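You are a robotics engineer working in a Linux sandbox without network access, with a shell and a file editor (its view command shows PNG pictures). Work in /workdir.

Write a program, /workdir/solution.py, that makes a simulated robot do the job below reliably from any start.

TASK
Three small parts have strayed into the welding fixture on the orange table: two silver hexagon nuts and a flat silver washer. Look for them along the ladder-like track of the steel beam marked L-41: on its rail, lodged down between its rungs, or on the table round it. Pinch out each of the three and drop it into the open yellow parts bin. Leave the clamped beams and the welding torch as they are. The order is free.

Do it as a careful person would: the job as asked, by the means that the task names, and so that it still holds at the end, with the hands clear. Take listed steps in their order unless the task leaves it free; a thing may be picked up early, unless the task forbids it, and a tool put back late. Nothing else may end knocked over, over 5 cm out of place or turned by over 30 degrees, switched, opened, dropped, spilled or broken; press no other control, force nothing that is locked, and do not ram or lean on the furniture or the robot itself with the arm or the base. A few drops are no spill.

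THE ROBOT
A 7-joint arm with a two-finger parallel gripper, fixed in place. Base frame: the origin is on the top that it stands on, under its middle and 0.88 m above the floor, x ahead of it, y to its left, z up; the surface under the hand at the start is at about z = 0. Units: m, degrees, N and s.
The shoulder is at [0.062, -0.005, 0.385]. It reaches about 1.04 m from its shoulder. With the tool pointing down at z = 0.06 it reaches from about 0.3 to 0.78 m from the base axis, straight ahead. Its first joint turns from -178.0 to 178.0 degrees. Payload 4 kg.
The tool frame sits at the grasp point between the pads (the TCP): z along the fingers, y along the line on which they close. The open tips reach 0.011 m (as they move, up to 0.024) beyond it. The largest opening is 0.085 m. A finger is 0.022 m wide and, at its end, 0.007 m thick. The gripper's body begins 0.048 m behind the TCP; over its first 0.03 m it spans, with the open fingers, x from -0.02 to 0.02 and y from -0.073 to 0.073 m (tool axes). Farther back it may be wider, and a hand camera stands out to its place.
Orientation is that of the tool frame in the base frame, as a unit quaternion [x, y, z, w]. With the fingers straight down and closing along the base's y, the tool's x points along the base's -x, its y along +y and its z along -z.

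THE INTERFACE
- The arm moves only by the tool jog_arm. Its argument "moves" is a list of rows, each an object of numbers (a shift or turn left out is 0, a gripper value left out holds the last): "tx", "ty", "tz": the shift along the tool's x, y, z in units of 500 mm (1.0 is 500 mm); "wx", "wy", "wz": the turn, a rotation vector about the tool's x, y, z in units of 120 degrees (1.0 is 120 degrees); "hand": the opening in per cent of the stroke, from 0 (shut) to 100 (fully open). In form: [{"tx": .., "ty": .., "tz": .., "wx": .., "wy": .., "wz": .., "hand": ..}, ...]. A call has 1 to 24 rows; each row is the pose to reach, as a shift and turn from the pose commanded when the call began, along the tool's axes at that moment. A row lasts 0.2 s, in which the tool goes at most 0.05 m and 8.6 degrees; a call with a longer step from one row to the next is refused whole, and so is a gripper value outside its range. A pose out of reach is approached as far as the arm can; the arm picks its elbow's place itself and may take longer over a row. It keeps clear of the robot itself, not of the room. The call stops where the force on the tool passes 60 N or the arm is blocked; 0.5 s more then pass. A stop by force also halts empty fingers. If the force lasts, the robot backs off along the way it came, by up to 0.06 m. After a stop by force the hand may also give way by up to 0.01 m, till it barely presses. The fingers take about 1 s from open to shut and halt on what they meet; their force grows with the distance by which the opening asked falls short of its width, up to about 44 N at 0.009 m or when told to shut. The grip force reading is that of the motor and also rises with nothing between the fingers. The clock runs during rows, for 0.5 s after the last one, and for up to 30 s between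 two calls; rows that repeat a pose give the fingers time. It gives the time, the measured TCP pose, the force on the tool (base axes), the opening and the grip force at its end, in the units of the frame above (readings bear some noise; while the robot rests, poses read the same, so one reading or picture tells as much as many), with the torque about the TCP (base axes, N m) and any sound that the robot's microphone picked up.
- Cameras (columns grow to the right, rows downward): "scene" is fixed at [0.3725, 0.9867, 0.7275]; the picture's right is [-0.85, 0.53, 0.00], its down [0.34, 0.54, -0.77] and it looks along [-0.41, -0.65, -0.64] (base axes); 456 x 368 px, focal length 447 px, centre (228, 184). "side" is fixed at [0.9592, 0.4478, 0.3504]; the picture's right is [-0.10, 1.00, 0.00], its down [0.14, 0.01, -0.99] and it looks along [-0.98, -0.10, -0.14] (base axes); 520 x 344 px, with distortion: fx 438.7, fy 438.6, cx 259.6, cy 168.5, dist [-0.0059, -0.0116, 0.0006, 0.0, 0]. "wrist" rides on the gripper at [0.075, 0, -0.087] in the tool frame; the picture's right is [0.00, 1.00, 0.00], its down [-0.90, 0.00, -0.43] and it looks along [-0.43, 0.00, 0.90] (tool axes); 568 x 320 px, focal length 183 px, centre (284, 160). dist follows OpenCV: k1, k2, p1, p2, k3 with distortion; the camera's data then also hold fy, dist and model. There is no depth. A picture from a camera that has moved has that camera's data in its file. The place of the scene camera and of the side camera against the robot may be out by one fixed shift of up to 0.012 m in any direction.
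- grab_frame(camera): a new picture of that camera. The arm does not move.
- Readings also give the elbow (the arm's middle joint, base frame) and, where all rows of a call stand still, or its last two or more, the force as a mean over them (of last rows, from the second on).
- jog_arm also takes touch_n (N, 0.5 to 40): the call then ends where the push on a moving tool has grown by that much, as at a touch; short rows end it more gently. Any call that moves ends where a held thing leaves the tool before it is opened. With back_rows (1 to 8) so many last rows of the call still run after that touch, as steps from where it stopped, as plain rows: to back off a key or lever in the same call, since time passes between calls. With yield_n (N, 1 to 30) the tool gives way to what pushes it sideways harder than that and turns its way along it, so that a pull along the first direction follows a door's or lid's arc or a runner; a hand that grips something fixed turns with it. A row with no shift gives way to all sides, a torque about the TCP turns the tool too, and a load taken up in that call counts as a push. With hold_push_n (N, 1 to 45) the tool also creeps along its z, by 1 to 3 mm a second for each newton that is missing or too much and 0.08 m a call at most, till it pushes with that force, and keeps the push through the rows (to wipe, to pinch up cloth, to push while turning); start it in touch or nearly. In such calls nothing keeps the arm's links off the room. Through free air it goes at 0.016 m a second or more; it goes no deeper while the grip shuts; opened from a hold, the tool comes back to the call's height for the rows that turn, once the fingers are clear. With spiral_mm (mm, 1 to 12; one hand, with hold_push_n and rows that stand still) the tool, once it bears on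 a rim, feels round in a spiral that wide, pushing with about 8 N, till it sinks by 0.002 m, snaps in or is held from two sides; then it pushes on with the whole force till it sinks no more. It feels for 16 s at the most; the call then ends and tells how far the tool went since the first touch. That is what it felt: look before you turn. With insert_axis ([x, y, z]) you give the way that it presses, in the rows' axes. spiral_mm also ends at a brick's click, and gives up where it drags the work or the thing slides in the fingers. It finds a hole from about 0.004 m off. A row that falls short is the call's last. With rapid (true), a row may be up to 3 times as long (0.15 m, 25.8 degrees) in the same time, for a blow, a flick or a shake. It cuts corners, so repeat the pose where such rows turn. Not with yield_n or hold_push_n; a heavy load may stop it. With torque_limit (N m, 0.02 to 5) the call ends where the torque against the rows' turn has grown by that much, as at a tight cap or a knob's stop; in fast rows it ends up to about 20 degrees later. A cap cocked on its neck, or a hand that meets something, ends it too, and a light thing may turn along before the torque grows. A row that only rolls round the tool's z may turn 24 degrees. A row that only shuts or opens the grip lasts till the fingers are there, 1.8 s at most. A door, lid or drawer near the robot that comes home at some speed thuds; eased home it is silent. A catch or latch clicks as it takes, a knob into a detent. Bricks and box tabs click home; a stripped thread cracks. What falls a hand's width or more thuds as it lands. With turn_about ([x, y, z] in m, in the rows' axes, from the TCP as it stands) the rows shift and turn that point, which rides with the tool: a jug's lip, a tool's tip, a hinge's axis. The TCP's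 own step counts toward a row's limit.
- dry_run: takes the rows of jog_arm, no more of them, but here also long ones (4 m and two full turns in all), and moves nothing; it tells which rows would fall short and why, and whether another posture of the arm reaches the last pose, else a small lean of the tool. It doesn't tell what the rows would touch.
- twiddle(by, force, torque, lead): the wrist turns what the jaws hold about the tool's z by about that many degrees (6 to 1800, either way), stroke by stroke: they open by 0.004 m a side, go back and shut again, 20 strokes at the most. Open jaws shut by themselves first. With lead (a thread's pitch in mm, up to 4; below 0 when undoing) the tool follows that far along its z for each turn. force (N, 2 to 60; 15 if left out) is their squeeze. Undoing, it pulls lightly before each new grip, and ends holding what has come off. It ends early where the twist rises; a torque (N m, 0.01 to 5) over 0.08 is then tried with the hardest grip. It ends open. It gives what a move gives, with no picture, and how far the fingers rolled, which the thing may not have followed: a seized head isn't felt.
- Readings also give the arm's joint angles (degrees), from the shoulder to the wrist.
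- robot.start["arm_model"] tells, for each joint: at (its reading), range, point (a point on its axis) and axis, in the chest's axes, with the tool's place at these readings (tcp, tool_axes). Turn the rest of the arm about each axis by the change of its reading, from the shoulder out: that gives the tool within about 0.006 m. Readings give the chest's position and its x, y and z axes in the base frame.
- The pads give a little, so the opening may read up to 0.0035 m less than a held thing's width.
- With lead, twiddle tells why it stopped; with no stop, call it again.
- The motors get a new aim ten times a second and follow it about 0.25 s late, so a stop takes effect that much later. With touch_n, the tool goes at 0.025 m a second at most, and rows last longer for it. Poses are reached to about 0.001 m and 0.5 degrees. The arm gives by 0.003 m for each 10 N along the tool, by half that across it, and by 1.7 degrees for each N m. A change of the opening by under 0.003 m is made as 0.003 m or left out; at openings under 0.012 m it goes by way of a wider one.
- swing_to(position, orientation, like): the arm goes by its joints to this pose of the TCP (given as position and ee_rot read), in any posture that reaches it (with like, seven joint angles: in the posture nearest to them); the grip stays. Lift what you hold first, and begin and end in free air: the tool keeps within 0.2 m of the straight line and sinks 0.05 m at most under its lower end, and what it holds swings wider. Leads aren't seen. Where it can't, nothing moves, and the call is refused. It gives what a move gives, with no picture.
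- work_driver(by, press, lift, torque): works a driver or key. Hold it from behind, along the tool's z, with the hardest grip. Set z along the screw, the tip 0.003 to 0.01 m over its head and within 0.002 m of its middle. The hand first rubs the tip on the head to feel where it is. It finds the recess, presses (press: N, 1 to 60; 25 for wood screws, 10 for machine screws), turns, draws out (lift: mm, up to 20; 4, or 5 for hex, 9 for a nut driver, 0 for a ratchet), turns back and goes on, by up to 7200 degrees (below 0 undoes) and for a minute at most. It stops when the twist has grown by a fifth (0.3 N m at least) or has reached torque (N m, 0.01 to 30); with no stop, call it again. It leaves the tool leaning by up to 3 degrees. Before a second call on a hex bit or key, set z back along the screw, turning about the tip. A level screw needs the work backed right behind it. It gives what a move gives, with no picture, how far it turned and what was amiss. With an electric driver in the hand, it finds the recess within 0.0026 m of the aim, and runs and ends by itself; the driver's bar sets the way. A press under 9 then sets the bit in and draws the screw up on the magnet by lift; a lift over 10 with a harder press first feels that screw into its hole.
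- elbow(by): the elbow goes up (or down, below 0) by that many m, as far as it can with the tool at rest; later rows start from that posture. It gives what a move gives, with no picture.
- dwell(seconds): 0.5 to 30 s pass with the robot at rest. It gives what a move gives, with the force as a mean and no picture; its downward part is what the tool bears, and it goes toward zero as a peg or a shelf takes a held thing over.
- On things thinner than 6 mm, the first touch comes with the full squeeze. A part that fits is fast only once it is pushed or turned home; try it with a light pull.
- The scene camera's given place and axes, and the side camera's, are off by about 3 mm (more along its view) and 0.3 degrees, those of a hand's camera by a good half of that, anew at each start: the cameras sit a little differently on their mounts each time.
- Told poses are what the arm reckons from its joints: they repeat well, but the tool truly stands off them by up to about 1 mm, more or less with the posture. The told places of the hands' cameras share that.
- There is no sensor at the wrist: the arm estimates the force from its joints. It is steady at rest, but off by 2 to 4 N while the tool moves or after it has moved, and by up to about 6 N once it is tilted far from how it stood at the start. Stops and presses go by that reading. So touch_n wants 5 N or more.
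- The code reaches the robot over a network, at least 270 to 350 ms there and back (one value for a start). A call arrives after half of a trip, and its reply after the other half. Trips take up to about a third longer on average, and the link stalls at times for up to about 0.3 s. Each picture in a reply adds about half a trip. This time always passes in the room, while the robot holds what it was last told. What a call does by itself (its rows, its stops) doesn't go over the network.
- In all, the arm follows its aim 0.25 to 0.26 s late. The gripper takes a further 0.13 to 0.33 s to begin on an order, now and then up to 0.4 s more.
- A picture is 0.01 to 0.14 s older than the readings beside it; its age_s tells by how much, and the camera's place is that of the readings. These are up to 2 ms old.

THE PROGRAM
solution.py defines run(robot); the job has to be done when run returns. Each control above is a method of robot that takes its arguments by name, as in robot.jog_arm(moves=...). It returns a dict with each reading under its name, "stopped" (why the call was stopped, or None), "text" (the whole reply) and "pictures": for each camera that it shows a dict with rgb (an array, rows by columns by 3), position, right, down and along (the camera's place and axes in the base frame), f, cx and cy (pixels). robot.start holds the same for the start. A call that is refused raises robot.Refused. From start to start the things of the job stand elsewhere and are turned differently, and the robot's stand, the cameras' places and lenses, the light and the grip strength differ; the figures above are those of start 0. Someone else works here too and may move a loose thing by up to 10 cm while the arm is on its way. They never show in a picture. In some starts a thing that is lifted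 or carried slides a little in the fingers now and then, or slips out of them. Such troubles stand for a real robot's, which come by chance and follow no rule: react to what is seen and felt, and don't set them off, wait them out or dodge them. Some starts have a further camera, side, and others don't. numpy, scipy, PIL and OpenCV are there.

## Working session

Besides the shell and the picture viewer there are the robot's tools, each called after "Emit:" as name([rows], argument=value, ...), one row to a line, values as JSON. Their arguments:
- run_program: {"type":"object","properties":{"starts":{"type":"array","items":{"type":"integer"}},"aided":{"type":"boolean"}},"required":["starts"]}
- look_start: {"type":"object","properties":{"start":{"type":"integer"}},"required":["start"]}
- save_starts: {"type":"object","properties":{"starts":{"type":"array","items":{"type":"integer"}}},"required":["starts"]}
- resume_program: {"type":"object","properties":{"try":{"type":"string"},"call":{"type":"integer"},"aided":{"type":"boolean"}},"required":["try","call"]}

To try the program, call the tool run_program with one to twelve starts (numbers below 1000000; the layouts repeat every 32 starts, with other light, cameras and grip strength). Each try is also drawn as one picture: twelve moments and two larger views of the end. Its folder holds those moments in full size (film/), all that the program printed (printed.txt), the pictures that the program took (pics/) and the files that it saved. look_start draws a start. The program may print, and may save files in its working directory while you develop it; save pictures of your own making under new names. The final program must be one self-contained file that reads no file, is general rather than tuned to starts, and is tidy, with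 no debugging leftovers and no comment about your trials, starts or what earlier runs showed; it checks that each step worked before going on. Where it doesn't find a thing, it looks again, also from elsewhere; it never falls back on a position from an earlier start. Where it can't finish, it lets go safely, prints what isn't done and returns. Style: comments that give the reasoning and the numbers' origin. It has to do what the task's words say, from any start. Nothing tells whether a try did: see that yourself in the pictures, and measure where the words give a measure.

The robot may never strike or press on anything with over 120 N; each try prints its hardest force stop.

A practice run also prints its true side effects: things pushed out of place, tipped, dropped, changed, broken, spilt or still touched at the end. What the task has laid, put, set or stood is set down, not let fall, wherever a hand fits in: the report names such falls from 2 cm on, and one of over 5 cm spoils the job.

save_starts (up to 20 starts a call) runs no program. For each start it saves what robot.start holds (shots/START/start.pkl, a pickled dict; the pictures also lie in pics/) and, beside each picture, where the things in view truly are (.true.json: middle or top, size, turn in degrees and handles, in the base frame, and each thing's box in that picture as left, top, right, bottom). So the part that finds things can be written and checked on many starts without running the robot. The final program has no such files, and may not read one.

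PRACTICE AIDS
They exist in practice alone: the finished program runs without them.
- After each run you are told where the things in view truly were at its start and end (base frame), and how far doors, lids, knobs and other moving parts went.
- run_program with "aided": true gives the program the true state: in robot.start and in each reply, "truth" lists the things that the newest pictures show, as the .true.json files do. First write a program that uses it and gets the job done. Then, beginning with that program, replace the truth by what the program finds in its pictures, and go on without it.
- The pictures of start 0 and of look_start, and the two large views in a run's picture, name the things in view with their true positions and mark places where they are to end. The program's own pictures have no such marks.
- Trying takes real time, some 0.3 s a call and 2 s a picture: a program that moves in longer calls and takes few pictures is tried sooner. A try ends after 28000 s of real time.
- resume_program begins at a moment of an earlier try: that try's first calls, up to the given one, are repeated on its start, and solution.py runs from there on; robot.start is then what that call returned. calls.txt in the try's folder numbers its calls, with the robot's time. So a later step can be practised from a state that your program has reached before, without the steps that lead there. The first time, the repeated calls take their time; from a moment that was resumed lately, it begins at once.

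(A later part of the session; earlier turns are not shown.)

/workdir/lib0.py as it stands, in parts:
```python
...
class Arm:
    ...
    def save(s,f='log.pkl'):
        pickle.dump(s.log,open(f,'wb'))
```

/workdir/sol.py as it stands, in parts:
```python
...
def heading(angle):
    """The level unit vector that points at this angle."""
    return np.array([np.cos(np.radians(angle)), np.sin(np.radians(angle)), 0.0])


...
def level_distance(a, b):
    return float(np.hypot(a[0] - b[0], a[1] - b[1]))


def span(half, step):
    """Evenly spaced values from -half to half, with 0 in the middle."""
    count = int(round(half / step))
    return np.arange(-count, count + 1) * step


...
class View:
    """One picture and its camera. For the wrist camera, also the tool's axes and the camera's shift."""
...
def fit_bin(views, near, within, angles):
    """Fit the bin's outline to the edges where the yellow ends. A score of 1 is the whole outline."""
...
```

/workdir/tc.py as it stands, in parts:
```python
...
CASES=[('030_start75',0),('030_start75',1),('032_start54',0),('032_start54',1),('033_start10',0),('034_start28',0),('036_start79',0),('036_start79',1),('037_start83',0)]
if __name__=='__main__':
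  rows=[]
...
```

Emit:
run_program(starts=[88,89,90,91,92,93,94,95,96,97,98,99])

```text
start 88: the program ran to its end; ended at 165 s after 93 calls; force stops 0; side effects: none; picture: runs/047_start88/film.png
truly, at the start (base frame, m): nut middle [0.4, -0.235, 0.004], turned 180.0 degrees; parts bin middle [0.725, 0.035, 0.063], turned -81.0 degrees; nut middle [0.565, -0.202, 0.074], turned 180.0 degrees; washer middle [0.265, -0.192, 0.071], turned 180.0 degrees; steel beam workpiece middle [0.415, -0.222, 0.045], turned 180.0 degrees; side pusher pad middle [0.625, -0.307, 0.05], slid to 0.001 (shut -0.022, open 0.003)
truly, at the end (base frame, m): nut middle [0.755, 0.019, 0.008], turned -146.0 degrees; parts bin middle [0.725, 0.035, 0.063], turned -81.0 degrees; nut middle [0.684, 0.028, 0.008], turned -170.0 degrees; washer middle [0.724, 0.036, 0.005], turned -171.0 degrees; steel beam workpiece middle [0.415, -0.222, 0.045], turned 180.0 degrees; side pusher pad middle [0.625, -0.307, 0.05], slid to 0.001 (shut -0.022, open 0.003); steel beam workpiece middle [0.415, -0.572, 0.045], turned 180.0 degrees
truly, parts that move: side pusher pad slides from -22 (shut) to 3 (open) mm: 1 at the start, 1 to 1 on the way, 1 at the end; clamp piston rod slides from -4 (shut) to 50 (open) mm: -0.1 at the start, -0.1 to -0.1 on the way, -0.1 at the end; toggle clamp arm turns from -3 (shut) to 78 (open) degrees: -0.1 at the start, -0.1 to -0.1 on the way, -0.1 at the end; toggle clamp arm turns from -3 (shut) to 78 (open) degrees: -0.1 at the start, -0.1 to -0.1 on the way, -0.1 at the end; toggle clamp arm turns from -3 (shut) to 78 (open) degrees: -0.1 at the start, -0.1 to -0.1 on the way, -0.1 at the end; side pusher valve lever turns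 from -50 (shut) to 50 (open) degrees: 50 at the start, 50 to 50 on the way, 50 at the end; welding torch trigger slides from 0 (shut) to 4 (open) mm: -0 at the start, -0 to -0 on the way, -0 at the end
Done: both nuts and the washer lie in the bin.

start 89: the program ran to its end; ended at 157 s after 88 calls; force stops 0; side effects: none; picture: runs/047_start89/film.png
truly, at the start (base frame, m): nut middle [0.235, 0.35, 0.004], turned -90.0 degrees; parts bin middle [0.027, 0.706, 0.063], turned 11.0 degrees; nut middle [0.202, 0.515, 0.074], turned -90.0 degrees; washer middle [0.192, 0.215, 0.071], turned -90.0 degrees
truly, at the end (base frame, m): nut middle [0.035, 0.751, 0.008], turned -82.0 degrees; parts bin middle [0.027, 0.706, 0.063], turned 11.0 degrees; nut middle [0.035, 0.666, 0.008], turned -79.0 degrees; washer middle [0.027, 0.706, 0.005], turned -78.0 degrees; clamp piston rod middle [0.04, 0.945, 0.088], slid to -0.0001 (shut -0.004, open 0.05); toggle clamp arm middle [0.131, 0.945, 0.133], turned to -0.1 degrees (shut -3.0, open 78.0); side pusher pad middle [0.307, 0.575, 0.05], slid to 0.001 (shut -0.022, open 0.003)
truly, parts that move: side pusher pad slides from -22 (shut) to 3 (open) mm: 1 at the start, 1 to 1 on the way, 1 at the end; toggle clamp arm turns from -3 (shut) to 78 (open) degrees: -0.1 at the start, -0.1 to -0.1 on the way, -0.1 at the end; clamp piston rod slides from -4 (shut) to 50 (open) mm: -0.1 at the start, -0.1 to -0.1 on the way, -0.1 at the end; side pusher valve lever turns from -50 (shut) to 50 (open) degrees: 50 at the start, 50 to 50 on the way, 50 at the end; welding torch trigger slides from 0 (shut) to 4 (open) mm: -0 at the start, -0 to -0 on the way, -0 at the end
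Done: both nuts and the washer lie in the bin.

start 90: the program ran to its end; ended at 192 s after 95 calls; force stops 0; side effects: none; picture: runs/047_start90/film.png
truly, at the start (base frame, m): nut middle [0.235, 0.4, 0.004], turned -90.0 degrees; parts bin middle [0.007, 0.743, 0.063], turned 179.0 degrees; nut middle [0.202, 0.565, 0.074], turned -90.0 degrees; washer middle [0.192, 0.265, 0.071], turned -90.0 degrees; steel beam workpiece middle [0.222, 0.415, 0.045], turned -90.0 degrees; side pusher pad middle [0.307, 0.625, 0.05], slid to 0.001 (shut -0.022, open 0.003)
truly, at the end (base frame, m): nut middle [-0.023, 0.714, 0.012], turned -91.0 degrees; parts bin middle [0.007, 0.743, 0.063], turned 179.0 degrees; nut middle [-0.015, 0.765, 0.008], turned 92.0 degrees; washer middle [0.025, 0.764, 0.005], turned -90.0 degrees; toggle clamp arm middle [0.131, 0.995, 0.133], turned to -0.1 degrees (shut -3.0, open 78.0); side pusher pad middle [0.307, 0.625, 0.05], slid to 0.001 (shut -0.022, open 0.003); clamp piston rod middle [0.04, 0.995, 0.088], slid to -0.0001 (shut -0.004, open 0.05); steel beam workpiece middle [0.222, 0.415, 0.045], turned -90.0 degrees
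truly, parts that move: side pusher pad slides from -22 (shut) to 3 (open) mm: 1 at the start, 1 to 1 on the way, 1 at the end; toggle clamp arm turns from -3 (shut) to 78 (open) degrees: -0.1 at the start, -0.1 to -0.1 on the way, -0.1 at the end; clamp piston rod slides from -4 (shut) to 50 (open) mm: -0.1 at the start, -0.1 to -0.1 on the way, -0.1 at the end; welding torch trigger slides from 0 (shut) to 4 (open) mm: -0 at the start, -0 to -0 on the way, -0 at the end; side pusher valve lever turns from -50 (shut) to 50 (open) degrees: 50 at the start, 50 to 50 on the way, 50 at the end
Done: both nuts and the washer lie in the bin.

start 91: the program ran to its end; ended at 206 s after 111 calls; force stops 0; side effects: none; picture: runs/047_start91/film.png
truly, at the start (base frame, m): nut middle [0.235, 0.4, 0.004], turned -90.0 degrees; parts bin middle [0.012, 0.526, 0.063], turned 0.0 degrees; nut middle [0.202, 0.565, 0.074], turned -90.0 degrees; washer middle [0.192, 0.265, 0.071], turned -90.0 degrees
truly, at the end (base frame, m): nut middle [0.048, 0.494, 0.008], turned 85.0 degrees; parts bin middle [0.067, 0.459, 0.063], turned -1.0 degrees; nut middle [0.065, 0.418, 0.008], turned -92.0 degrees; washer middle [0.067, 0.458, 0.005], turned 87.0 degrees; steel beam workpiece middle [0.222, 0.415, 0.045], turned -90.0 degrees; side pusher pad middle [0.307, 0.625, 0.05], slid to 0.001 (shut -0.022, open 0.003); side pusher pad middle [0.307, 0.165, 0.05], slid to 0.001 (shut -0.022, open 0.003); steel beam workpiece middle [0.572, 0.415, 0.045], turned -90.0 degrees
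truly, parts that move: side pusher pad slides from -22 (shut) to 3 (open) mm: 1 at the start, 1 to 1 on the way, 1 at the end; toggle clamp arm turns from -3 (shut) to 78 (open) degrees: -0.1 at the start, -0.1 to -0.1 on the way, -0.1 at the end; clamp piston rod slides from -4 (shut) to 50 (open) mm: -0.1 at the start, -0.1 to -0.1 on the way, -0.1 at the end; welding torch trigger slides from 0 (shut) to 4 (open) mm: -0 at the start, -0 to -0 on the way, -0 at the end; side pusher valve lever turns from -50 (shut) to 50 (open) degrees: 50 at the start, 50 to 50 on the way, 50 at the end
Done: both nuts and the washer lie in the bin.

start 92: the program ran to its end; ended at 176 s after 90 calls; force stops 0; side effects: none; picture: runs/047_start92/film.png
truly, at the start (base frame, m): nut middle [0.235, 0.4, 0.004], turned -90.0 degrees; parts bin middle [0.053, 0.793, 0.063], turned 1.0 degrees; nut middle [0.202, 0.565, 0.074], turned -90.0 degrees; washer middle [0.192, 0.265, 0.071], turned -90.0 degrees; steel beam workpiece middle [0.572, 0.415, 0.045], turned -90.0 degrees; side pusher pad middle [0.307, 0.165, 0.05], slid to 0.001 (shut -0.022, open 0.003); steel beam workpiece middle [0.222, 0.415, 0.045], turned -90.0 degrees; side pusher pad middle [0.657, 0.165, 0.05], slid to 0.001 (shut -0.022, open 0.003)
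truly, at the end (base frame, m): nut middle [0.095, 0.745, 0.008], turned 78.0 degrees; parts bin middle [0.053, 0.793, 0.063], turned 1.0 degrees; nut middle [0.054, 0.793, 0.008], turned -118.0 degrees; washer middle [0.053, 0.754, 0.005], turned -90.0 degrees; steel beam workpiece middle [0.222, 0.415, 0.045], turned -90.0 degrees; side pusher pad middle [0.307, 0.625, 0.05], slid to 0.001 (shut -0.022, open 0.003); side pusher pad middle [0.307, 0.165, 0.05], slid to 0.001 (shut -0.022, open 0.003); steel beam workpiece middle [0.572, 0.415, 0.045], turned -90.0 degrees
truly, parts that move: side pusher pad slides from -22 (shut) to 3 (open) mm: 1 at the start, 1 to 1 on the way, 1 at the end; toggle clamp arm turns from -3 (shut) to 78 (open) degrees: -0.1 at the start, -0.1 to -0.1 on the way, -0.1 at the end; clamp piston rod slides from -4 (shut) to 50 (open) mm: -0.1 at the start, -0.1 to -0.1 on the way, -0.1 at the end; welding torch trigger slides from 0 (shut) to 4 (open) mm: -0 at the start, -0 to -0 on the way, -0 at the end
Done: both nuts and the washer lie in the bin.

start 93: the program ran to its end; ended at 162 s after 90 calls; force stops 0; side effects: none; picture: runs/047_start93/film.png
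truly, at the start (base frame, m): nut middle [0.235, 0.35, 0.004], turned -90.0 degrees; parts bin middle [0.027, 0.676, 0.063], turned -170.0 degrees; nut middle [0.202, 0.515, 0.074], turned -90.0 degrees; washer middle [0.192, 0.215, 0.071], turned -90.0 degrees; steel beam workpiece middle [0.222, 0.365, 0.045], turned -90.0 degrees; side pusher pad middle [0.307, 0.575, 0.05], slid to 0.001 (shut -0.022, open 0.003)
truly, at the end (base frame, m): nut middle [-0.002, 0.743, 0.008], turned 97.0 degrees; parts bin middle [0.027, 0.676, 0.063], turned -170.0 degrees; nut middle [0.022, 0.714, 0.008], turned -81.0 degrees; washer middle [0.028, 0.675, 0.005], turned -80.0 degrees; steel beam workpiece middle [0.222, 0.365, 0.045], turned -90.0 degrees; side pusher pad middle [0.307, 0.575, 0.05], slid to 0.001 (shut -0.022, open 0.003); side pusher pad middle [0.307, 0.115, 0.05], slid to 0.001 (shut -0.022, open 0.003); steel beam workpiece middle [0.572, 0.365, 0.045], turned -90.0 degrees
truly, parts that move: side pusher pad slides from -22 (shut) to 3 (open) mm: 1 at the start, 1 to 1 on the way, 1 at the end; toggle clamp arm turns from -3 (shut) to 78 (open) degrees: -0.1 at the start, -0.1 to -0.1 on the way, -0.1 at the end; clamp piston rod slides from -4 (shut) to 50 (open) mm: -0.1 at the start, -0.1 to -0.1 on the way, -0.1 at the end; side pusher valve lever turns from -50 (shut) to 50 (open) degrees: 50 at the start, 50 to 50 on the way, 50 at the end; welding torch trigger slides from 0 (shut) to 4 (open) mm: -0 at the start, -0 to -0 on the way, -0 at the end
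Done: both nuts and the washer lie in the bin.

start 94: the program ran to its end; ended at 189 s after 92 calls; force stops 0; side effects: none; picture: runs/047_start94/film.png
truly, at the start (base frame, m): nut middle [0.4, -0.235, 0.004], turned -180.0 degrees; parts bin middle [0.803, 0.03, 0.063], turned 81.0 degrees; nut middle [0.565, -0.202, 0.074], turned -180.0 degrees; washer middle [0.265, -0.192, 0.071], turned -180.0 degrees; steel beam workpiece middle [0.415, -0.221, 0.045], turned -180.0 degrees; side pusher pad middle [0.625, -0.307, 0.05], slid to 0.001 (shut -0.022, open 0.003); steel beam workpiece middle [0.415, -0.571, 0.045], turned -180.0 degrees
truly, at the end (base frame, m): nut middle [0.826, 0.043, 0.013], turned 1.0 degrees; parts bin middle [0.803, 0.03, 0.063], turned 80.0 degrees; nut middle [0.8, 0.011, 0.008], turned 170.0 degrees; washer middle [0.826, 0.043, 0.005], turned -9.0 degrees; steel beam workpiece middle [0.415, -0.221, 0.045], turned -180.0 degrees; side pusher pad middle [0.625, -0.307, 0.05], slid to 0.001 (shut -0.022, open 0.003); steel beam workpiece middle [0.415, -0.571, 0.045], turned -180.0 degrees
truly, parts that move: side pusher pad slides from -22 (shut) to 3 (open) mm: 1 at the start, 1 to 1 on the way, 1 at the end; toggle clamp arm turns from -3 (shut) to 78 (open) degrees: -0.1 at the start, -0.1 to -0.1 on the way, -0.1 at the end; clamp piston rod slides from -4 (shut) to 50 (open) mm: -0.1 at the start, -0.1 to -0.1 on the way, -0.1 at the end; toggle clamp arm turns from -3 (shut) to 78 (open) degrees: -0.1 at the start, -0.1 to -0.1 on the way, -0.1 at the end; toggle clamp arm turns from -3 (shut) to 78 (open) degrees: -0.1 at the start, -0.1 to -0.1 on the way, -0.1 at the end; side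 pusher valve lever turns from -50 (shut) to 50 (open) degrees: 50 at the start, 50 to 50 on the way, 50 at the end; welding torch trigger slides from 0 (shut) to 4 (open) mm: -0 at the start, -0 to -0 on the way, -0 at the end
Done: both nuts and the washer lie in the bin.

start 95: the program ran to its end; ended at 190 s after 94 calls; force stops 0; side effects: none; picture: runs/047_start95/film.png
truly, at the start (base frame, m): nut middle [0.235, 0.4, 0.004], turned -90.0 degrees; parts bin middle [0.011, 0.736, 0.063], turned -34.0 degrees; nut middle [0.202, 0.565, 0.074], turned -90.0 degrees; washer middle [0.192, 0.265, 0.071], turned -90.0 degrees; steel beam workpiece middle [0.222, 0.415, 0.045], turned -90.0 degrees
truly, at the end (base frame, m): parts bin middle [0.011, 0.736, 0.063], turned -34.0 degrees; nut middle [-0.026, 0.71, 0.008], turned -139.0 degrees; washer middle [0.017, 0.709, 0.005], turned -124.0 degrees; steel beam workpiece middle [0.222, 0.415, 0.045], turned -90.0 degrees; side pusher pad middle [0.307, 0.625, 0.05], slid to 0.001 (shut -0.022, open 0.003); steel beam workpiece middle [0.572, 0.415, 0.045], turned -90.0 degrees
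truly, parts that move: side pusher pad slides from -22 (shut) to 3 (open) mm: 1 at the start, 1 to 1 on the way, 1 at the end; toggle clamp arm turns from -3 (shut) to 78 (open) degrees: -0.1 at the start, -0.1 to -0.1 on the way, -0.1 at the end; clamp piston rod slides from -4 (shut) to 50 (open) mm: -0.1 at the start, -0.1 to -0.1 on the way, -0.1 at the end
Done: both nuts and the washer lie in the bin.

start 96: the program ran to its end; ended at 291 s after 142 calls; force stops 0; side effects: none; picture: runs/047_start96/film.png
truly, at the start (base frame, m): nut middle [0.235, 0.45, 0.004], turned -90.0 degrees; parts bin middle [-0.009, 0.538, 0.063], turned -178.0 degrees; nut middle [0.202, 0.615, 0.074], turned -90.0 degrees; washer middle [0.192, 0.315, 0.071], turned -90.0 degrees; steel beam workpiece middle [0.222, 0.465, 0.045], turned -90.0 degrees
truly, at the end (base frame, m): nut middle [-0.014, 0.599, 0.008], turned -81.0 degrees; parts bin middle [-0.009, 0.538, 0.063], turned -178.0 degrees; nut middle [-0.027, 0.554, 0.008], turned -86.0 degrees; washer middle [-0.008, 0.539, 0.005], turned -86.0 degrees; side pusher pad middle [0.307, 0.215, 0.05], slid to 0.001 (shut -0.022, open 0.003); welding torch trigger middle [0.38, 0.075, 0.017], slid to -0.0 (shut 0.0, open 0.004); welding torch middle [0.369, 0.037, 0.016], turned -50.0 degrees; steel beam workpiece middle [0.222, 0.465, 0.045], turned -90.0 degrees; welding torch nozzle middle [0.334, -0.103, 0.016], turned -50.0 degrees; steel beam workpiece middle [0.572, 0.465, 0.045], turned -90.0 degrees
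truly, parts that move: side pusher pad slides from -22 (shut) to 3 (open) mm: 1 at the start, 1 to 1 on the way, 1 at the end; toggle clamp arm turns from -3 (shut) to 78 (open) degrees: -0.1 at the start, -0.1 to -0.1 on the way, -0.1 at the end; clamp piston rod slides from -4 (shut) to 50 (open) mm: -0.1 at the start, -0.1 to -0.1 on the way, -0.1 at the end; side pusher valve lever turns from -50 (shut) to 50 (open) degrees: 50 at the start, 50 to 50 on the way, 50 at the end; welding torch trigger slides from 0 (shut) to 4 (open) mm: -0 at the start, -0 to -0 on the way, -0 at the end
All three parts were put into the bin, where only 2 can be told apart.

start 97: the program ran to its end; ended at 177 s after 90 calls; force stops 0; side effects: none; picture: runs/047_start97/film.png
truly, at the start (base frame, m): nut middle [0.235, 0.4, 0.004], turned -90.0 degrees; parts bin middle [0.001, 0.617, 0.063], turned -85.0 degrees; nut middle [0.202, 0.565, 0.074], turned -90.0 degrees; washer middle [0.192, 0.265, 0.071], turned -90.0 degrees; steel beam workpiece middle [0.222, 0.415, 0.045], turned -90.0 degrees
truly, at the end (base frame, m): nut middle [0.013, 0.66, 0.008], turned 138.0 degrees; parts bin middle [0.001, 0.617, 0.063], turned -85.0 degrees; nut middle [-0.038, 0.614, 0.008], turned 5.0 degrees; washer middle [0.001, 0.618, 0.005], turned 5.0 degrees; steel beam workpiece middle [0.222, 0.415, 0.045], turned -90.0 degrees; side pusher pad middle [0.307, 0.165, 0.05], slid to 0.001 (shut -0.022, open 0.003); steel beam workpiece middle [0.572, 0.415, 0.045], turned -90.0 degrees
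truly, parts that move: side pusher pad slides from -22 (shut) to 3 (open) mm: 1 at the start, 1 to 1 on the way, 1 at the end; toggle clamp arm turns from -3 (shut) to 78 (open) degrees: -0.1 at the start, -0.1 to -0.1 on the way, -0.1 at the end; clamp piston rod slides from -4 (shut) to 50 (open) mm: -0.1 at the start, -0.1 to -0.1 on the way, -0.1 at the end
Done: both nuts and the washer lie in the bin.

start 98: the program ran to its end; ended at 190 s after 108 calls; force stops 0; side effects: none; picture: runs/047_start98/film.png
truly, at the start (base frame, m): nut middle [0.235, 0.45, 0.004], turned -90.0 degrees; parts bin middle [-0.008, 0.767, 0.063], turned -144.0 degrees; nut middle [0.202, 0.615, 0.074], turned -90.0 degrees; washer middle [0.192, 0.315, 0.071], turned -90.0 degrees; side pusher pad middle [0.307, 0.215, 0.05], slid to 0.001 (shut -0.022, open 0.003); steel beam workpiece middle [0.222, 0.465, 0.045], turned -90.0 degrees; welding torch trigger middle [0.38, 0.075, 0.017], slid to -0.0 (shut 0.0, open 0.004); steel beam workpiece middle [0.572, 0.465, 0.045], turned -90.0 degrees; welding torch middle [0.369, 0.037, 0.016], turned -50.0 degrees; side pusher pad middle [0.657, 0.215, 0.05], slid to 0.001 (shut -0.022, open 0.003)
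truly, at the end (base frame, m): nut middle [-0.033, 0.874, 0.008], turned 100.0 degrees; parts bin middle [-0.008, 0.767, 0.063], turned -144.0 degrees; nut middle [-0.01, 0.789, 0.008], turned 2.0 degrees; washer middle [-0.02, 0.759, 0.005], turned -53.0 degrees; clamp piston rod middle [0.04, 1.045, 0.088], slid to -0.0001 (shut -0.004, open 0.05); toggle clamp arm middle [0.131, 1.045, 0.133], turned to -0.1 degrees (shut -3.0, open 78.0); side pusher pad middle [0.307, 0.675, 0.05], slid to 0.001 (shut -0.022, open 0.003); steel beam workpiece middle [0.222, 0.465, 0.045], turned -90.0 degrees
truly, parts that move: side pusher pad slides from -22 (shut) to 3 (open) mm: 1 at the start, 1 to 1 on the way, 1 at the end; welding torch trigger slides from 0 (shut) to 4 (open) mm: -0 at the start, -0 to -0 on the way, -0 at the end; clamp piston rod slides from -4 (shut) to 50 (open) mm: -0.1 at the start, -0.1 to -0.1 on the way, -0.1 at the end; toggle clamp arm turns from -3 (shut) to 78 (open) degrees: -0.1 at the start, -0.1 to -0.1 on the way, -0.1 at the end; side pusher valve lever turns from -50 (shut) to 50 (open) degrees: 50 at the start, 50 to 50 on the way, 50 at the end
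The nut slipped out of the fingers.
The nut slipped out of the fingers.
The nut slipped out of the fingers.
Done: both nuts and the washer lie in the bin.

start 99: the program ran to its end; ended at 181 s after 97 calls; force stops 0; side effects: none; picture: runs/047_start99/film.png
truly, at the start (base frame, m): nut middle [0.235, 0.45, 0.004], turned -90.0 degrees; parts bin middle [0.001, 0.578, 0.063], turned -66.0 degrees; nut middle [0.202, 0.615, 0.074], turned -90.0 degrees; washer middle [0.192, 0.315, 0.071], turned -90.0 degrees; steel beam workpiece middle [0.222, 0.465, 0.045], turned -90.0 degrees; side pusher pad middle [0.307, 0.215, 0.05], slid to 0.001 (shut -0.022, open 0.003)
truly, at the end (base frame, m): nut middle [-0.068, 0.548, 0.012], turned -56.0 degrees; parts bin middle [0.02, 0.602, 0.063], turned -66.0 degrees; nut middle [-0.016, 0.586, 0.008], turned 24.0 degrees; washer middle [0.022, 0.6, 0.005], turned 24.0 degrees; steel beam workpiece middle [0.222, 0.465, 0.045], turned -90.0 degrees; side pusher pad middle [0.307, 0.675, 0.05], slid to 0.001 (shut -0.022, open 0.003)
truly, parts that move: side pusher pad slides from -22 (shut) to 3 (open) mm: 1 at the start, 1 to 1 on the way, 1 at the end; toggle clamp arm turns from -3 (shut) to 78 (open) degrees: -0.1 at the start, -0.1 to -0.1 on the way, -0.1 at the end; clamp piston rod slides from -4 (shut) to 50 (open) mm: -0.1 at the start, -0.1 to -0.1 on the way, -0.1 at the end; side pusher valve lever turns from -50 (shut) to 50 (open) degrees: 50 at the start, 50 to 50 on the way, 50 at the end
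Done: both nuts and the washer lie in the bin.
```

View /workdir/runs/047_start95/film.png

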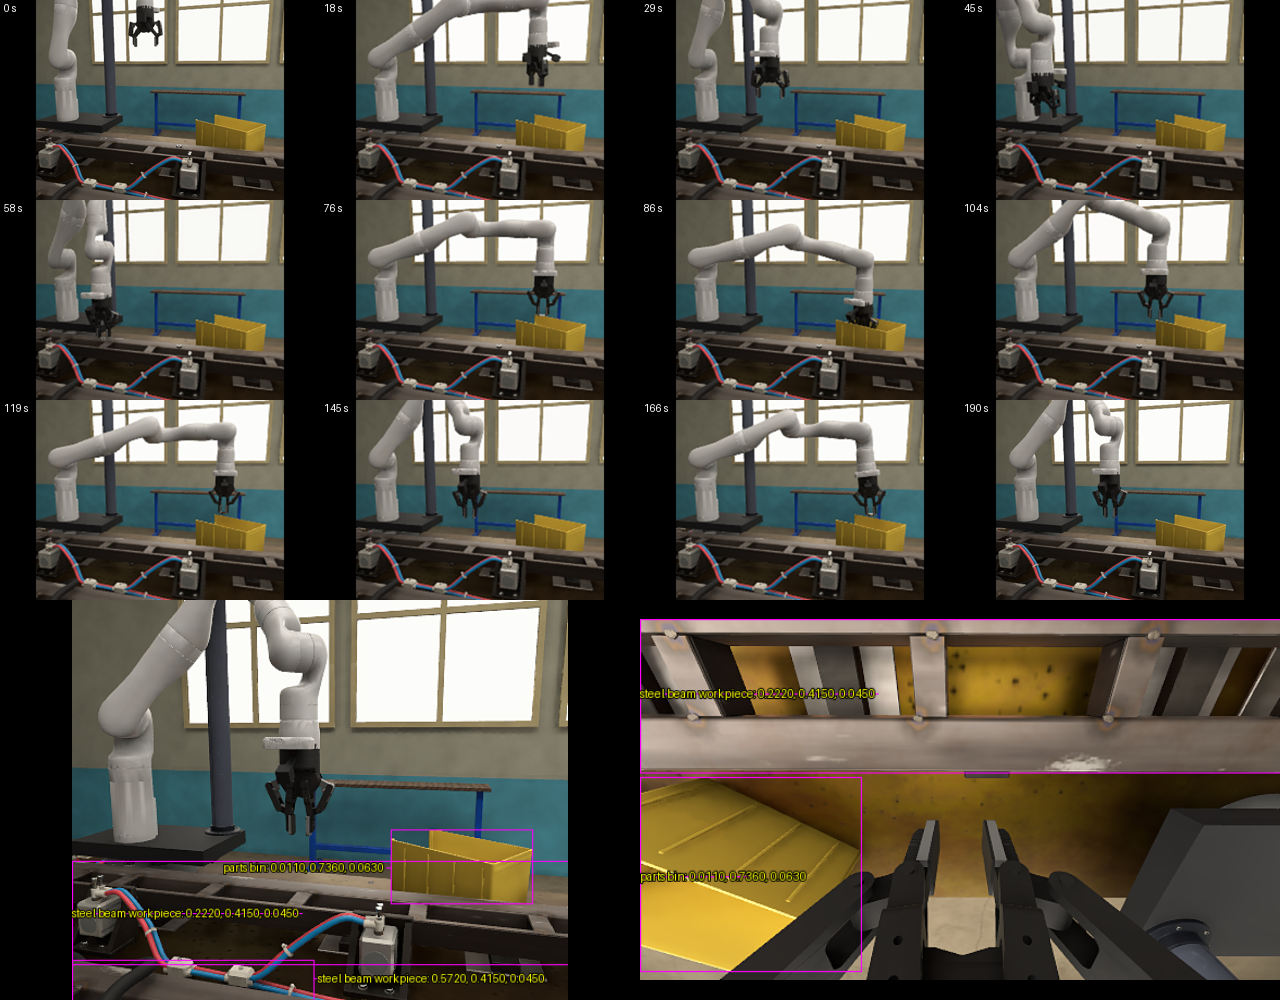

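```bash
cd /workdir && ls runs/047_start95 runs/047_start95/pics | tail -12; head -c 600 runs/047_start99/calls.txt; echo; for s in 91 99 98; do echo == $s; grep -i -c "" runs/047_start$s/calls.txt; grep -i "stop\|touch" runs/047_start$s/calls.txt | cut -c1-160 | head -20; done
```

```text
098_wrist.json
098_wrist.png
102_wrist.json
102_wrist.png
110_wrist.json
110_wrist.png
112_wrist.json
112_wrist.png
118_wrist.json
118_wrist.png
121_wrist.json
121_wrist.png
1 4.7 s jog_arm
2 6.4 s jog_arm
3 6.7 s grab_frame
4 12.0 s jog_arm
5 12.3 s grab_frame
6 17.8 s jog_arm
7 18.2 s grab_frame
8 23.8 s jog_arm
9 24.1 s grab_frame
10 26.2 s jog_arm
11 26.5 s grab_frame
12 29.2 s jog_arm
13 29.6 s grab_frame
14 31.4 s jog_arm
15 31.7 s grab_frame
16 35.8 s jog_arm
17 36.1 s grab_frame
18 38.0 s jog_arm
19 38.4 s grab_frame
20 40.0 s jog_arm
21 40.4 s grab_frame
22 45.6 s jog_arm
23 45.9 s grab_frame
24 48.2 s jog_arm
25 53.3 s jog_arm
26 54.7 s jog_arm
27 55.0 s grab_frame
28 58.6 s jog_arm
29 61.4 s jog_arm
30 62.8 s jog_arm
31 64.2 s dwell
32 65.5 s dwell
33 6
== 91
111
== 99
97
== 98
108
```

```bash
cd /workdir && python3 - <<'E'
from PIL import Image
import glob
fs=sorted(glob.glob('runs/047_start95/pics/*_wrist.png'))[-6:]
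print(fs)
im=Image.new('RGB',(568*2,320*3))
for i,f in enumerate(fs): im.paste(Image.open(f),(568*(i%2),320*(i//2)))
im.save('my/s95_end.png')
E
tail -14 runs/047_start95/calls.txt; ls runs/047_start95
```

```text
['runs/047_start95/pics/098_wrist.png', 'runs/047_start95/pics/102_wrist.png', 'runs/047_start95/pics/110_wrist.png', 'runs/047_start95/pics/112_wrist.png', 'runs/047_start95/pics/118_wrist.png', 'runs/047_start95/pics/121_wrist.png']
81 159.4 s jog_arm
82 161.1 s jog_arm
83 166.2 s jog_arm
84 171.6 s jog_arm
85 172.0 s grab_frame
86 174.7 s jog_arm
87 175.1 s grab_frame
88 179.0 s jog_arm
89 180.5 s jog_arm
90 181.9 s jog_arm
91 184.1 s jog_arm
92 184.5 s grab_frame
93 188.9 s jog_arm
94 189.3 s grab_frame
calls.txt
film
film.png
pics
printed.txt
solution.py
```

View /workdir/my/s95_end.png

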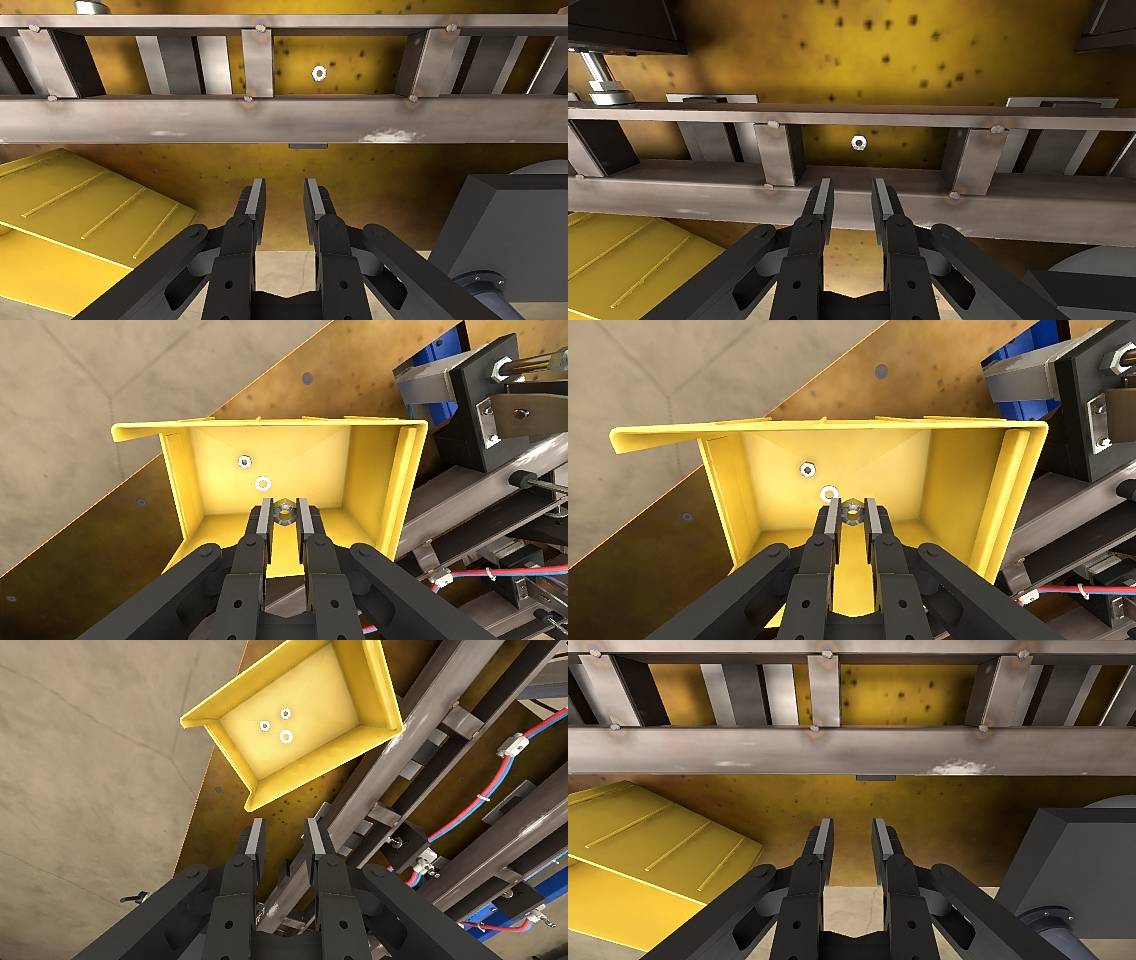

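```bash
cd /workdir && cat > /tmp/b.py <<'E'
import sys,glob,json
from sol import *
from PIL import Image
run=sys.argv[1]; near=np.array([float(sys.argv[2]),float(sys.argv[3]),0]); ang=float(sys.argv[4])
for f in sorted(glob.glob(f'runs/{run}/pics/*_wrist.png')):
    j=json.load(open(f[:-4]+'.json')); j['rgb']=np.array(Image.open(f).convert('RGB'))
    v=View(j,np.eye(3))
    b=fit_bin([v],near,0.12,[ang,ang+180])
    if b.score>0.3: print(f[-13:-10],np.round(j['position'],2),b.centre[:2].round(3),round(b.score,2))
E
PYTHONPATH=.:$PYTHONPATH python3 /tmp/b.py 047_start99 0.01 0.59 24; echo; PYTHONPATH=.:$PYTHONPATH python3 /tmp/b.py 047_start91 0.04 0.49 90
```

```text
000 [0.16 0.4  0.5 ] [-0.013  0.623] 0.37
004 [0.15 0.59 0.5 ] [0.005 0.577] 0.78
007 [0.28 0.53 0.5 ] [-0.012  0.597] 0.4
010 [-0.    0.6   0.37] [0.002 0.578] 0.96
018 [0.24 0.37 0.33] [0.006 0.575] 0.35
020 [0.24 0.22 0.33] [0.011 0.577] 0.33
046 [-0.03  0.65  0.26] [0.021 0.603] 0.63
048 [-0.01  0.6   0.37] [0.021 0.603] 0.71
052 [-0.01  0.67  0.26] [0.021 0.603] 0.56
054 [-0.01  0.67  0.22] [0.021 0.603] 0.51
060 [0.01 0.62 0.37] [0.021 0.603] 0.96
063 [0.24 0.4  0.27] [0.023 0.598] 0.31
065 [0.24 0.45 0.27] [0.024 0.602] 0.31
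067 [0.24 0.4  0.27] [0.023 0.598] 0.31
083 [-0.05  0.65  0.26] [0.021 0.603] 0.6
085 [-0.05  0.65  0.22] [0.021 0.603] 0.45
091 [0.01 0.62 0.37] [0.021 0.603] 0.96
098 [0.2  0.57 0.27] [0.008 0.619] 0.34
112 [-0.05  0.65  0.26] [0.021 0.603] 0.6
115 [-0.05  0.65  0.22] [0.021 0.603] 0.44
120 [0.01 0.62 0.37] [0.021 0.603] 0.96

000 [-0.25  0.44  0.43] [-0.048  0.532] 0.32
004 [0.07 0.5  0.5 ] [0.01  0.525] 0.96
007 [0.26 0.49 0.5 ] [0.008 0.525] 0.41
011 [-0.01  0.53  0.37] [0.012 0.525] 0.95
015 [0.24 0.67 0.33] [0.008 0.522] 0.31
020 [0.24 0.37 0.33] [0.008 0.528] 0.31
022 [0.24 0.22 0.33] [0.008 0.528] 0.35
048 [0.09 0.53 0.26] [0.012 0.525] 0.52
052 [-0.01  0.53  0.37] [0.015 0.528] 0.95
060 [-0.01  0.53  0.37] [0.068 0.46 ] 0.68
062 [0.05 0.46 0.5 ] [0.068 0.46 ] 0.95
066 [-0.01  0.46  0.26] [0.068 0.492] 0.53
068 [-0.01  0.46  0.22] [0.068 0.46 ] 0.52
074 [0.05 0.46 0.37] [0.068 0.46 ] 0.94
078 [0.2  0.56 0.27] [0.062 0.458] 0.4
080 [0.2  0.52 0.27] [0.062 0.458] 0.35
082 [0.2  0.61 0.27] [0.062 0.458] 0.53
095 [0.14 0.42 0.26] [0.068 0.458] 0.57
097 [0.14 0.42 0.22] [0.068 0.458] 0.44
105 [0.05 0.46 0.37] [0.068 0.458] 0.94
109 [0.23 0.4  0.27] [0.125 0.522] 0.31
111 [0.24 0.36 0.27] [0.04  0.522] 0.36
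125 [0.12 0.47 0.26] [0.068 0.458] 0.62
127 [0.12 0.47 0.22] [0.068 0.458] 0.5
134 [0.05 0.46 0.37] [0.068 0.46 ] 0.94
```

```bash
cd /workdir && python3 - <<'E'
from PIL import Image
import glob,json,numpy as np
fs=sorted(glob.glob('runs/047_start98/pics/*_wrist.png'))
sel=fs[14:]
w,h=284,160
im=Image.new('RGB',(w*5,h*((len(sel)+4)//5)))
for i,f in enumerate(sel): im.paste(Image.open(f).resize((w,h),Image.LANCZOS),(w*(i%5),h*(i//5)))
im.save('my/s98.png'); print(len(sel))
E
```

```text
21
```

View /workdir/my/s98.png

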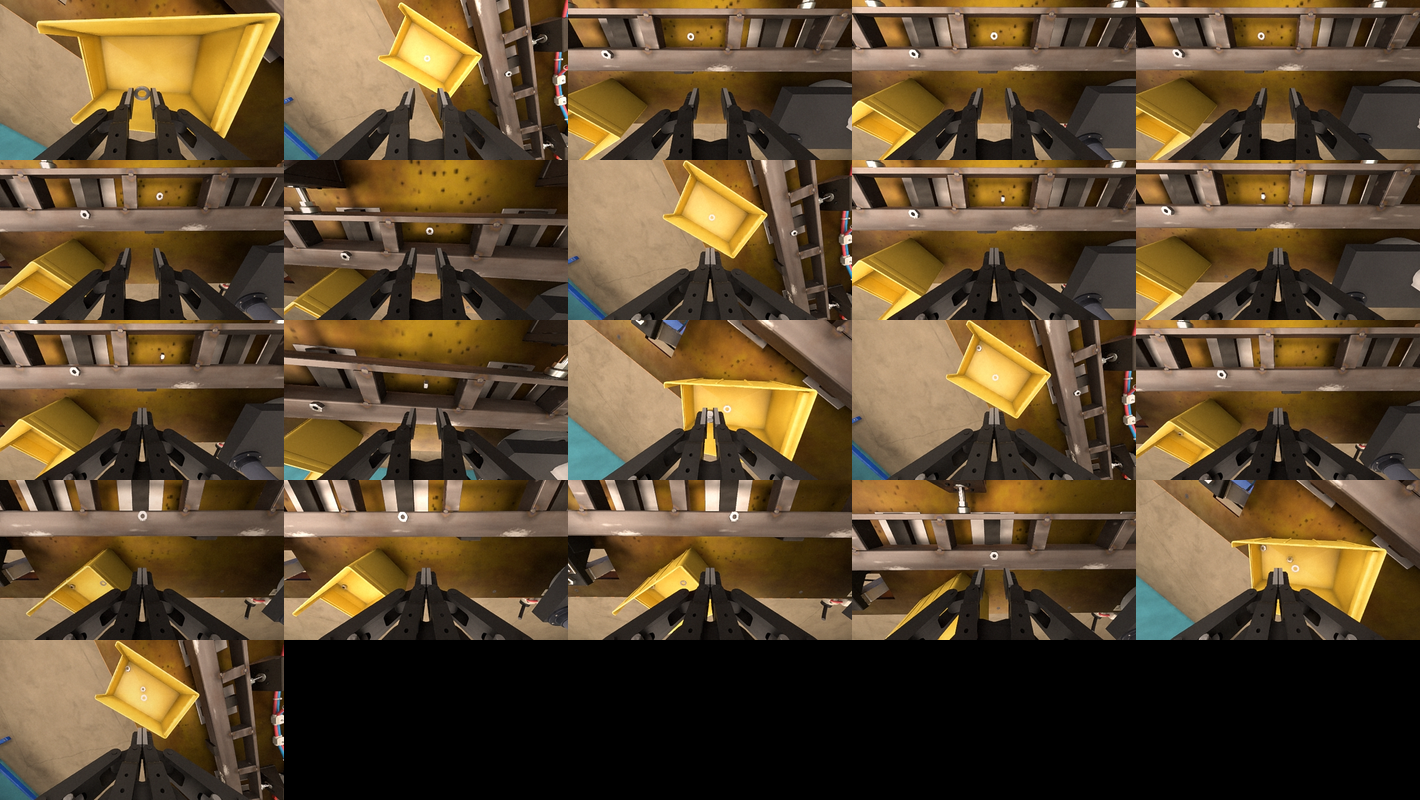

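```bash
cd /workdir && sed -n 30,56p runs/047_start91/calls.txt | tr '\n' ';'; ls runs/047_start91/film; python3 - <<'E'
from PIL import Image
im=Image.new('RGB',(568*2,320*2))
for i,n in enumerate(('048','052','060','062')): im.paste(Image.open(f'/workdir/runs/047_start91/pics/{n}_wrist.png'),(568*(i%2),320*(i//2)))
im.save('/workdir/my/s91.png')
E
```

```text
30 60.7 s jog_arm;31 63.2 s jog_arm;32 64.6 s jog_arm;33 65.9 s dwell;34 67.2 s dwell;35 70.6 s jog_arm;36 71.6 s jog_arm;37 71.9 s grab_frame;38 77.0 s jog_arm;39 78.5 s jog_arm;40 78.7 s grab_frame;41 80.8 s jog_arm;42 81.8 s jog_arm;43 84.2 s jog_arm;44 87.1 s jog_arm;45 89.4 s jog_arm;46 89.7 s grab_frame;47 91.9 s jog_arm;48 92.2 s grab_frame;49 94.9 s jog_arm;50 95.8 s jog_arm;51 96.1 s grab_frame;52 98.8 s jog_arm;53 99.1 s grab_frame;54 103.0 s jog_arm;55 104.4 s jog_arm;56 105.8 s jog_arm;00_0s.png
01_18s.png
02_32s.png
03_56s.png
04_66s.png
05_84s.png
06_95s.png
07_120s.png
08_134s.png
09_159s.png
10_178s.png
11_206s.png
```

View /workdir/my/s91.png

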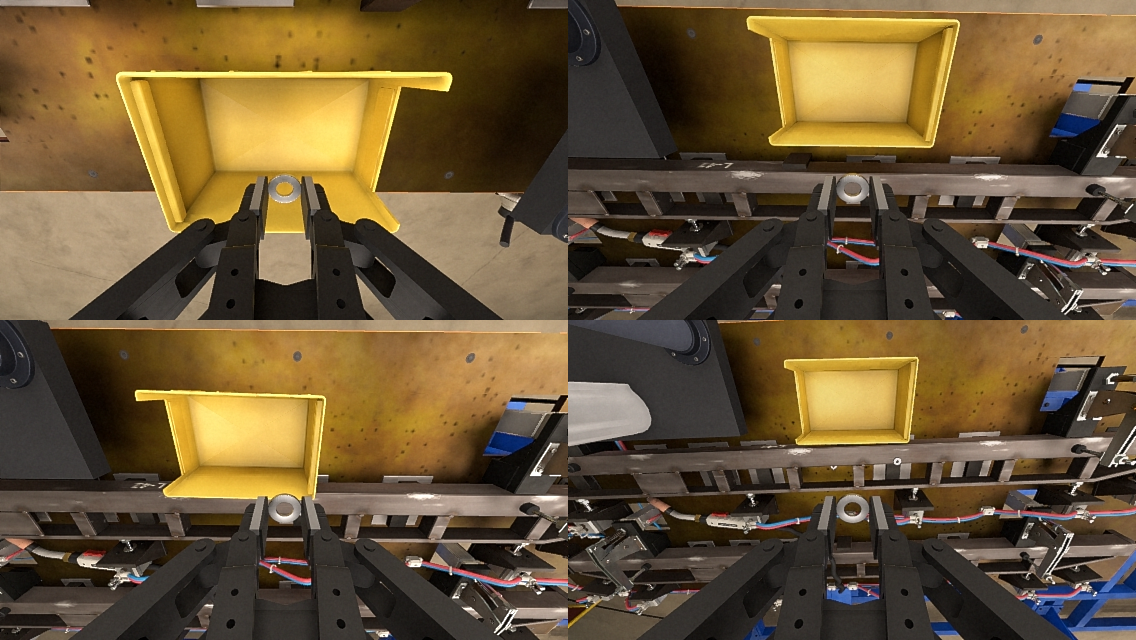

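```bash
cd /workdir && cat > /tmp/b2.py <<'E'
import sys,glob,json
from sol import *
from PIL import Image
def V(f):
    j=json.load(open(f[:-4]+'.json')); j['rgb']=np.array(Image.open(f).convert('RGB')); return View(j,np.eye(3))
d='runs/047_start91/pics/'
b=fit_bin([V(d+'011_wrist.png')],np.array([0.012,0.526,0]),0.05,np.r_[90+span(6,1.5),270+span(6,1.5)]); print(b)
for n in ('048',):
  for a in (b.angle,b.angle+180):
    print(n,a,fit_bin([V(d+n+'_wrist.png')],b.centre,0.13,a+span(21,3)))
E
PYTHONPATH=.:$PYTHONPATH python3 /tmp/b2.py; cat runs/047_start91/pics/048_wrist.json; grep -n "" runs/047_start91/calls.txt | sed -n 35,47p | tr '\n' ';'
```

```text
Bin(centre=array([0.0145, 0.526 , 0.    ]), angle=90.0, score=0.9584384560585022)
048 90.0 Bin(centre=array([0.042, 0.526, 0.   ]), angle=90.0, score=0.5284862518310547)
048 270.0 Bin(centre=array([0.042 , 0.5585, 0.    ]), angle=270.0, score=0.4747743010520935)
{"position": [0.0866, 0.5255, 0.2627], "right": [0.0028, -1.0, -0.0003], "down": [-0.9029, -0.0027, 0.4299], "along": [-0.4299, -0.0009, -0.9029], "f": 183.2, "cx": 284.0, "cy": 160.0, "age_s": 0.016}35:35 70.6 s jog_arm;36:36 71.6 s jog_arm;37:37 71.9 s grab_frame;38:38 77.0 s jog_arm;39:39 78.5 s jog_arm;40:40 78.7 s grab_frame;41:41 80.8 s jog_arm;42:42 81.8 s jog_arm;43:43 84.2 s jog_arm;44:44 87.1 s jog_arm;45:45 89.4 s jog_arm;46:46 89.7 s grab_frame;47:47 91.9 s jog_arm;
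```

```bash
cd /workdir && nproc && cat > /tmp/b3.py <<'E'
import sys,glob,json,pickle
from sol import *
from PIL import Image
from multiprocessing import Pool
def V(f):
    j=json.load(open(f[:-4]+'.json')); j['rgb']=np.array(Image.open(f).convert('RGB')); return View(j,np.eye(3))
def one(d):
    fs=sorted(glob.glob(d+'/pics/*_wrist.png')); pos=[json.load(open(f[:-4]+'.json'))['position'] for f in fs]
    b=None; out=[]; pend=[]
    for f,p in zip(fs,pos):
        if abs(p[2]-0.37)<0.004:
            v=V(f)
            n=fit_bin([v],np.array(p),0.14,np.arange(0,360,3)) if b is None else fit_bin([v],b.centre,0.2,b.angle+span(30,3))
            if n.score>0.55:
                if b is None: n=fit_bin([v],n.centre,0.04,n.angle+span(6,1.5))
                for q in pend: out.append(q+((n.centre-b.centre)@heading(b.angle),(n.centre-b.centre)@heading(b.angle+90),n.angle-b.angle))
                pend=[]; b=n
        elif b is not None and p[2]<0.3 and abs(p[2]-0.27)>0.002 and level_distance(p,b.centre)<0.14:
            v=V(f); best=fit_bin([v],b.centre,0.13,b.angle+span(21,3)); sh=best.centre-b.centre
            ok=best.score>0.3 and abs(best.angle-b.angle)<7 and abs(sh@heading(b.angle))<0.025 and abs(sh@heading(b.angle+90))<0.012
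            near=fit_bin([v],b.centre,0.011,b.angle+span(3,3))
            pend.append((f[5:16]+' '+f[-13:-10],round(p[2],2),ok,best.score,near.score))
    return out
if __name__=='__main__':
    ds=sorted(sum([glob.glob(f'runs/{r}_start*') for r in ('019','026','035','047')],[]))
    r=sum(Pool().map(one,ds),[]); pickle.dump(r,open('/tmp/b3.pkl','wb'))
E
time PYTHONPATH=.:$PYTHONPATH python3 /tmp/b3.py; python3 - <<'E'
import pickle,numpy as np
r=pickle.load(open('/tmp/b3.pkl','rb')); print(len(r))
for q in r:
    moved=np.hypot(q[5],q[6])>0.012
    if moved or not q[2] or q[4]<0.9*q[3] or q[4]<0.3: print(q[0],q[1],'ok' if q[2] else 'ALARM','best %.2f near %.2f'%q[3:5],'moved %.3f %.3f %.0f'%q[5:] if moved else '')
E
```

```text
2
265
019_start52 043 0.26 ok best 0.48 near 0.48 moved 0.063 -0.003 0
019_start52 046 0.22 ALARM best 0.35 near 0.25 moved 0.063 -0.003 0
019_start58 045 0.26 ALARM best 0.47 near 0.45 
019_start58 047 0.22 ok best 0.43 near 0.32 
019_start58 076 0.26 ALARM best 0.43 near 0.37 
019_start58 078 0.22 ok best 0.43 near 0.33 
019_start58 105 0.26 ALARM best 0.47 near 0.44 
019_start58 107 0.22 ok best 0.45 near 0.33 
019_start59 080 0.26 ALARM best 0.58 near 0.58 
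026_start70 150 0.22 ALARM best 0.30 near 0.30 
026_start71 045 0.26 ok best 0.47 near 0.32 
026_start71 048 0.22 ALARM best 0.31 near 0.21 
026_start71 074 0.26 ALARM best 0.33 near 0.22 
026_start71 077 0.22 ALARM best 0.30 near 0.21 
026_start71 103 0.26 ok best 0.52 near 0.37 
026_start71 105 0.22 ALARM best 0.44 near 0.24 
026_start73 050 0.26 ALARM best 0.50 near 0.50 moved -0.002 -0.037 -3
035_start78 132 0.22 ALARM best 0.30 near 0.30 
035_start82 112 0.22 ALARM best 0.44 near 0.44 
035_start84 050 0.26 ALARM best 0.40 near 0.07 moved -0.063 0.049 3
035_start87 147 0.21 ALARM best 0.29 near 0.24 
047_start90 109 0.22 ALARM best 0.27 near 0.27 
047_start99 046 0.26 ALARM best 0.63 near 0.14 moved 0.028 0.015 0
real	1m36.128s
user	2m38.206s
sys	0m17.676s
```

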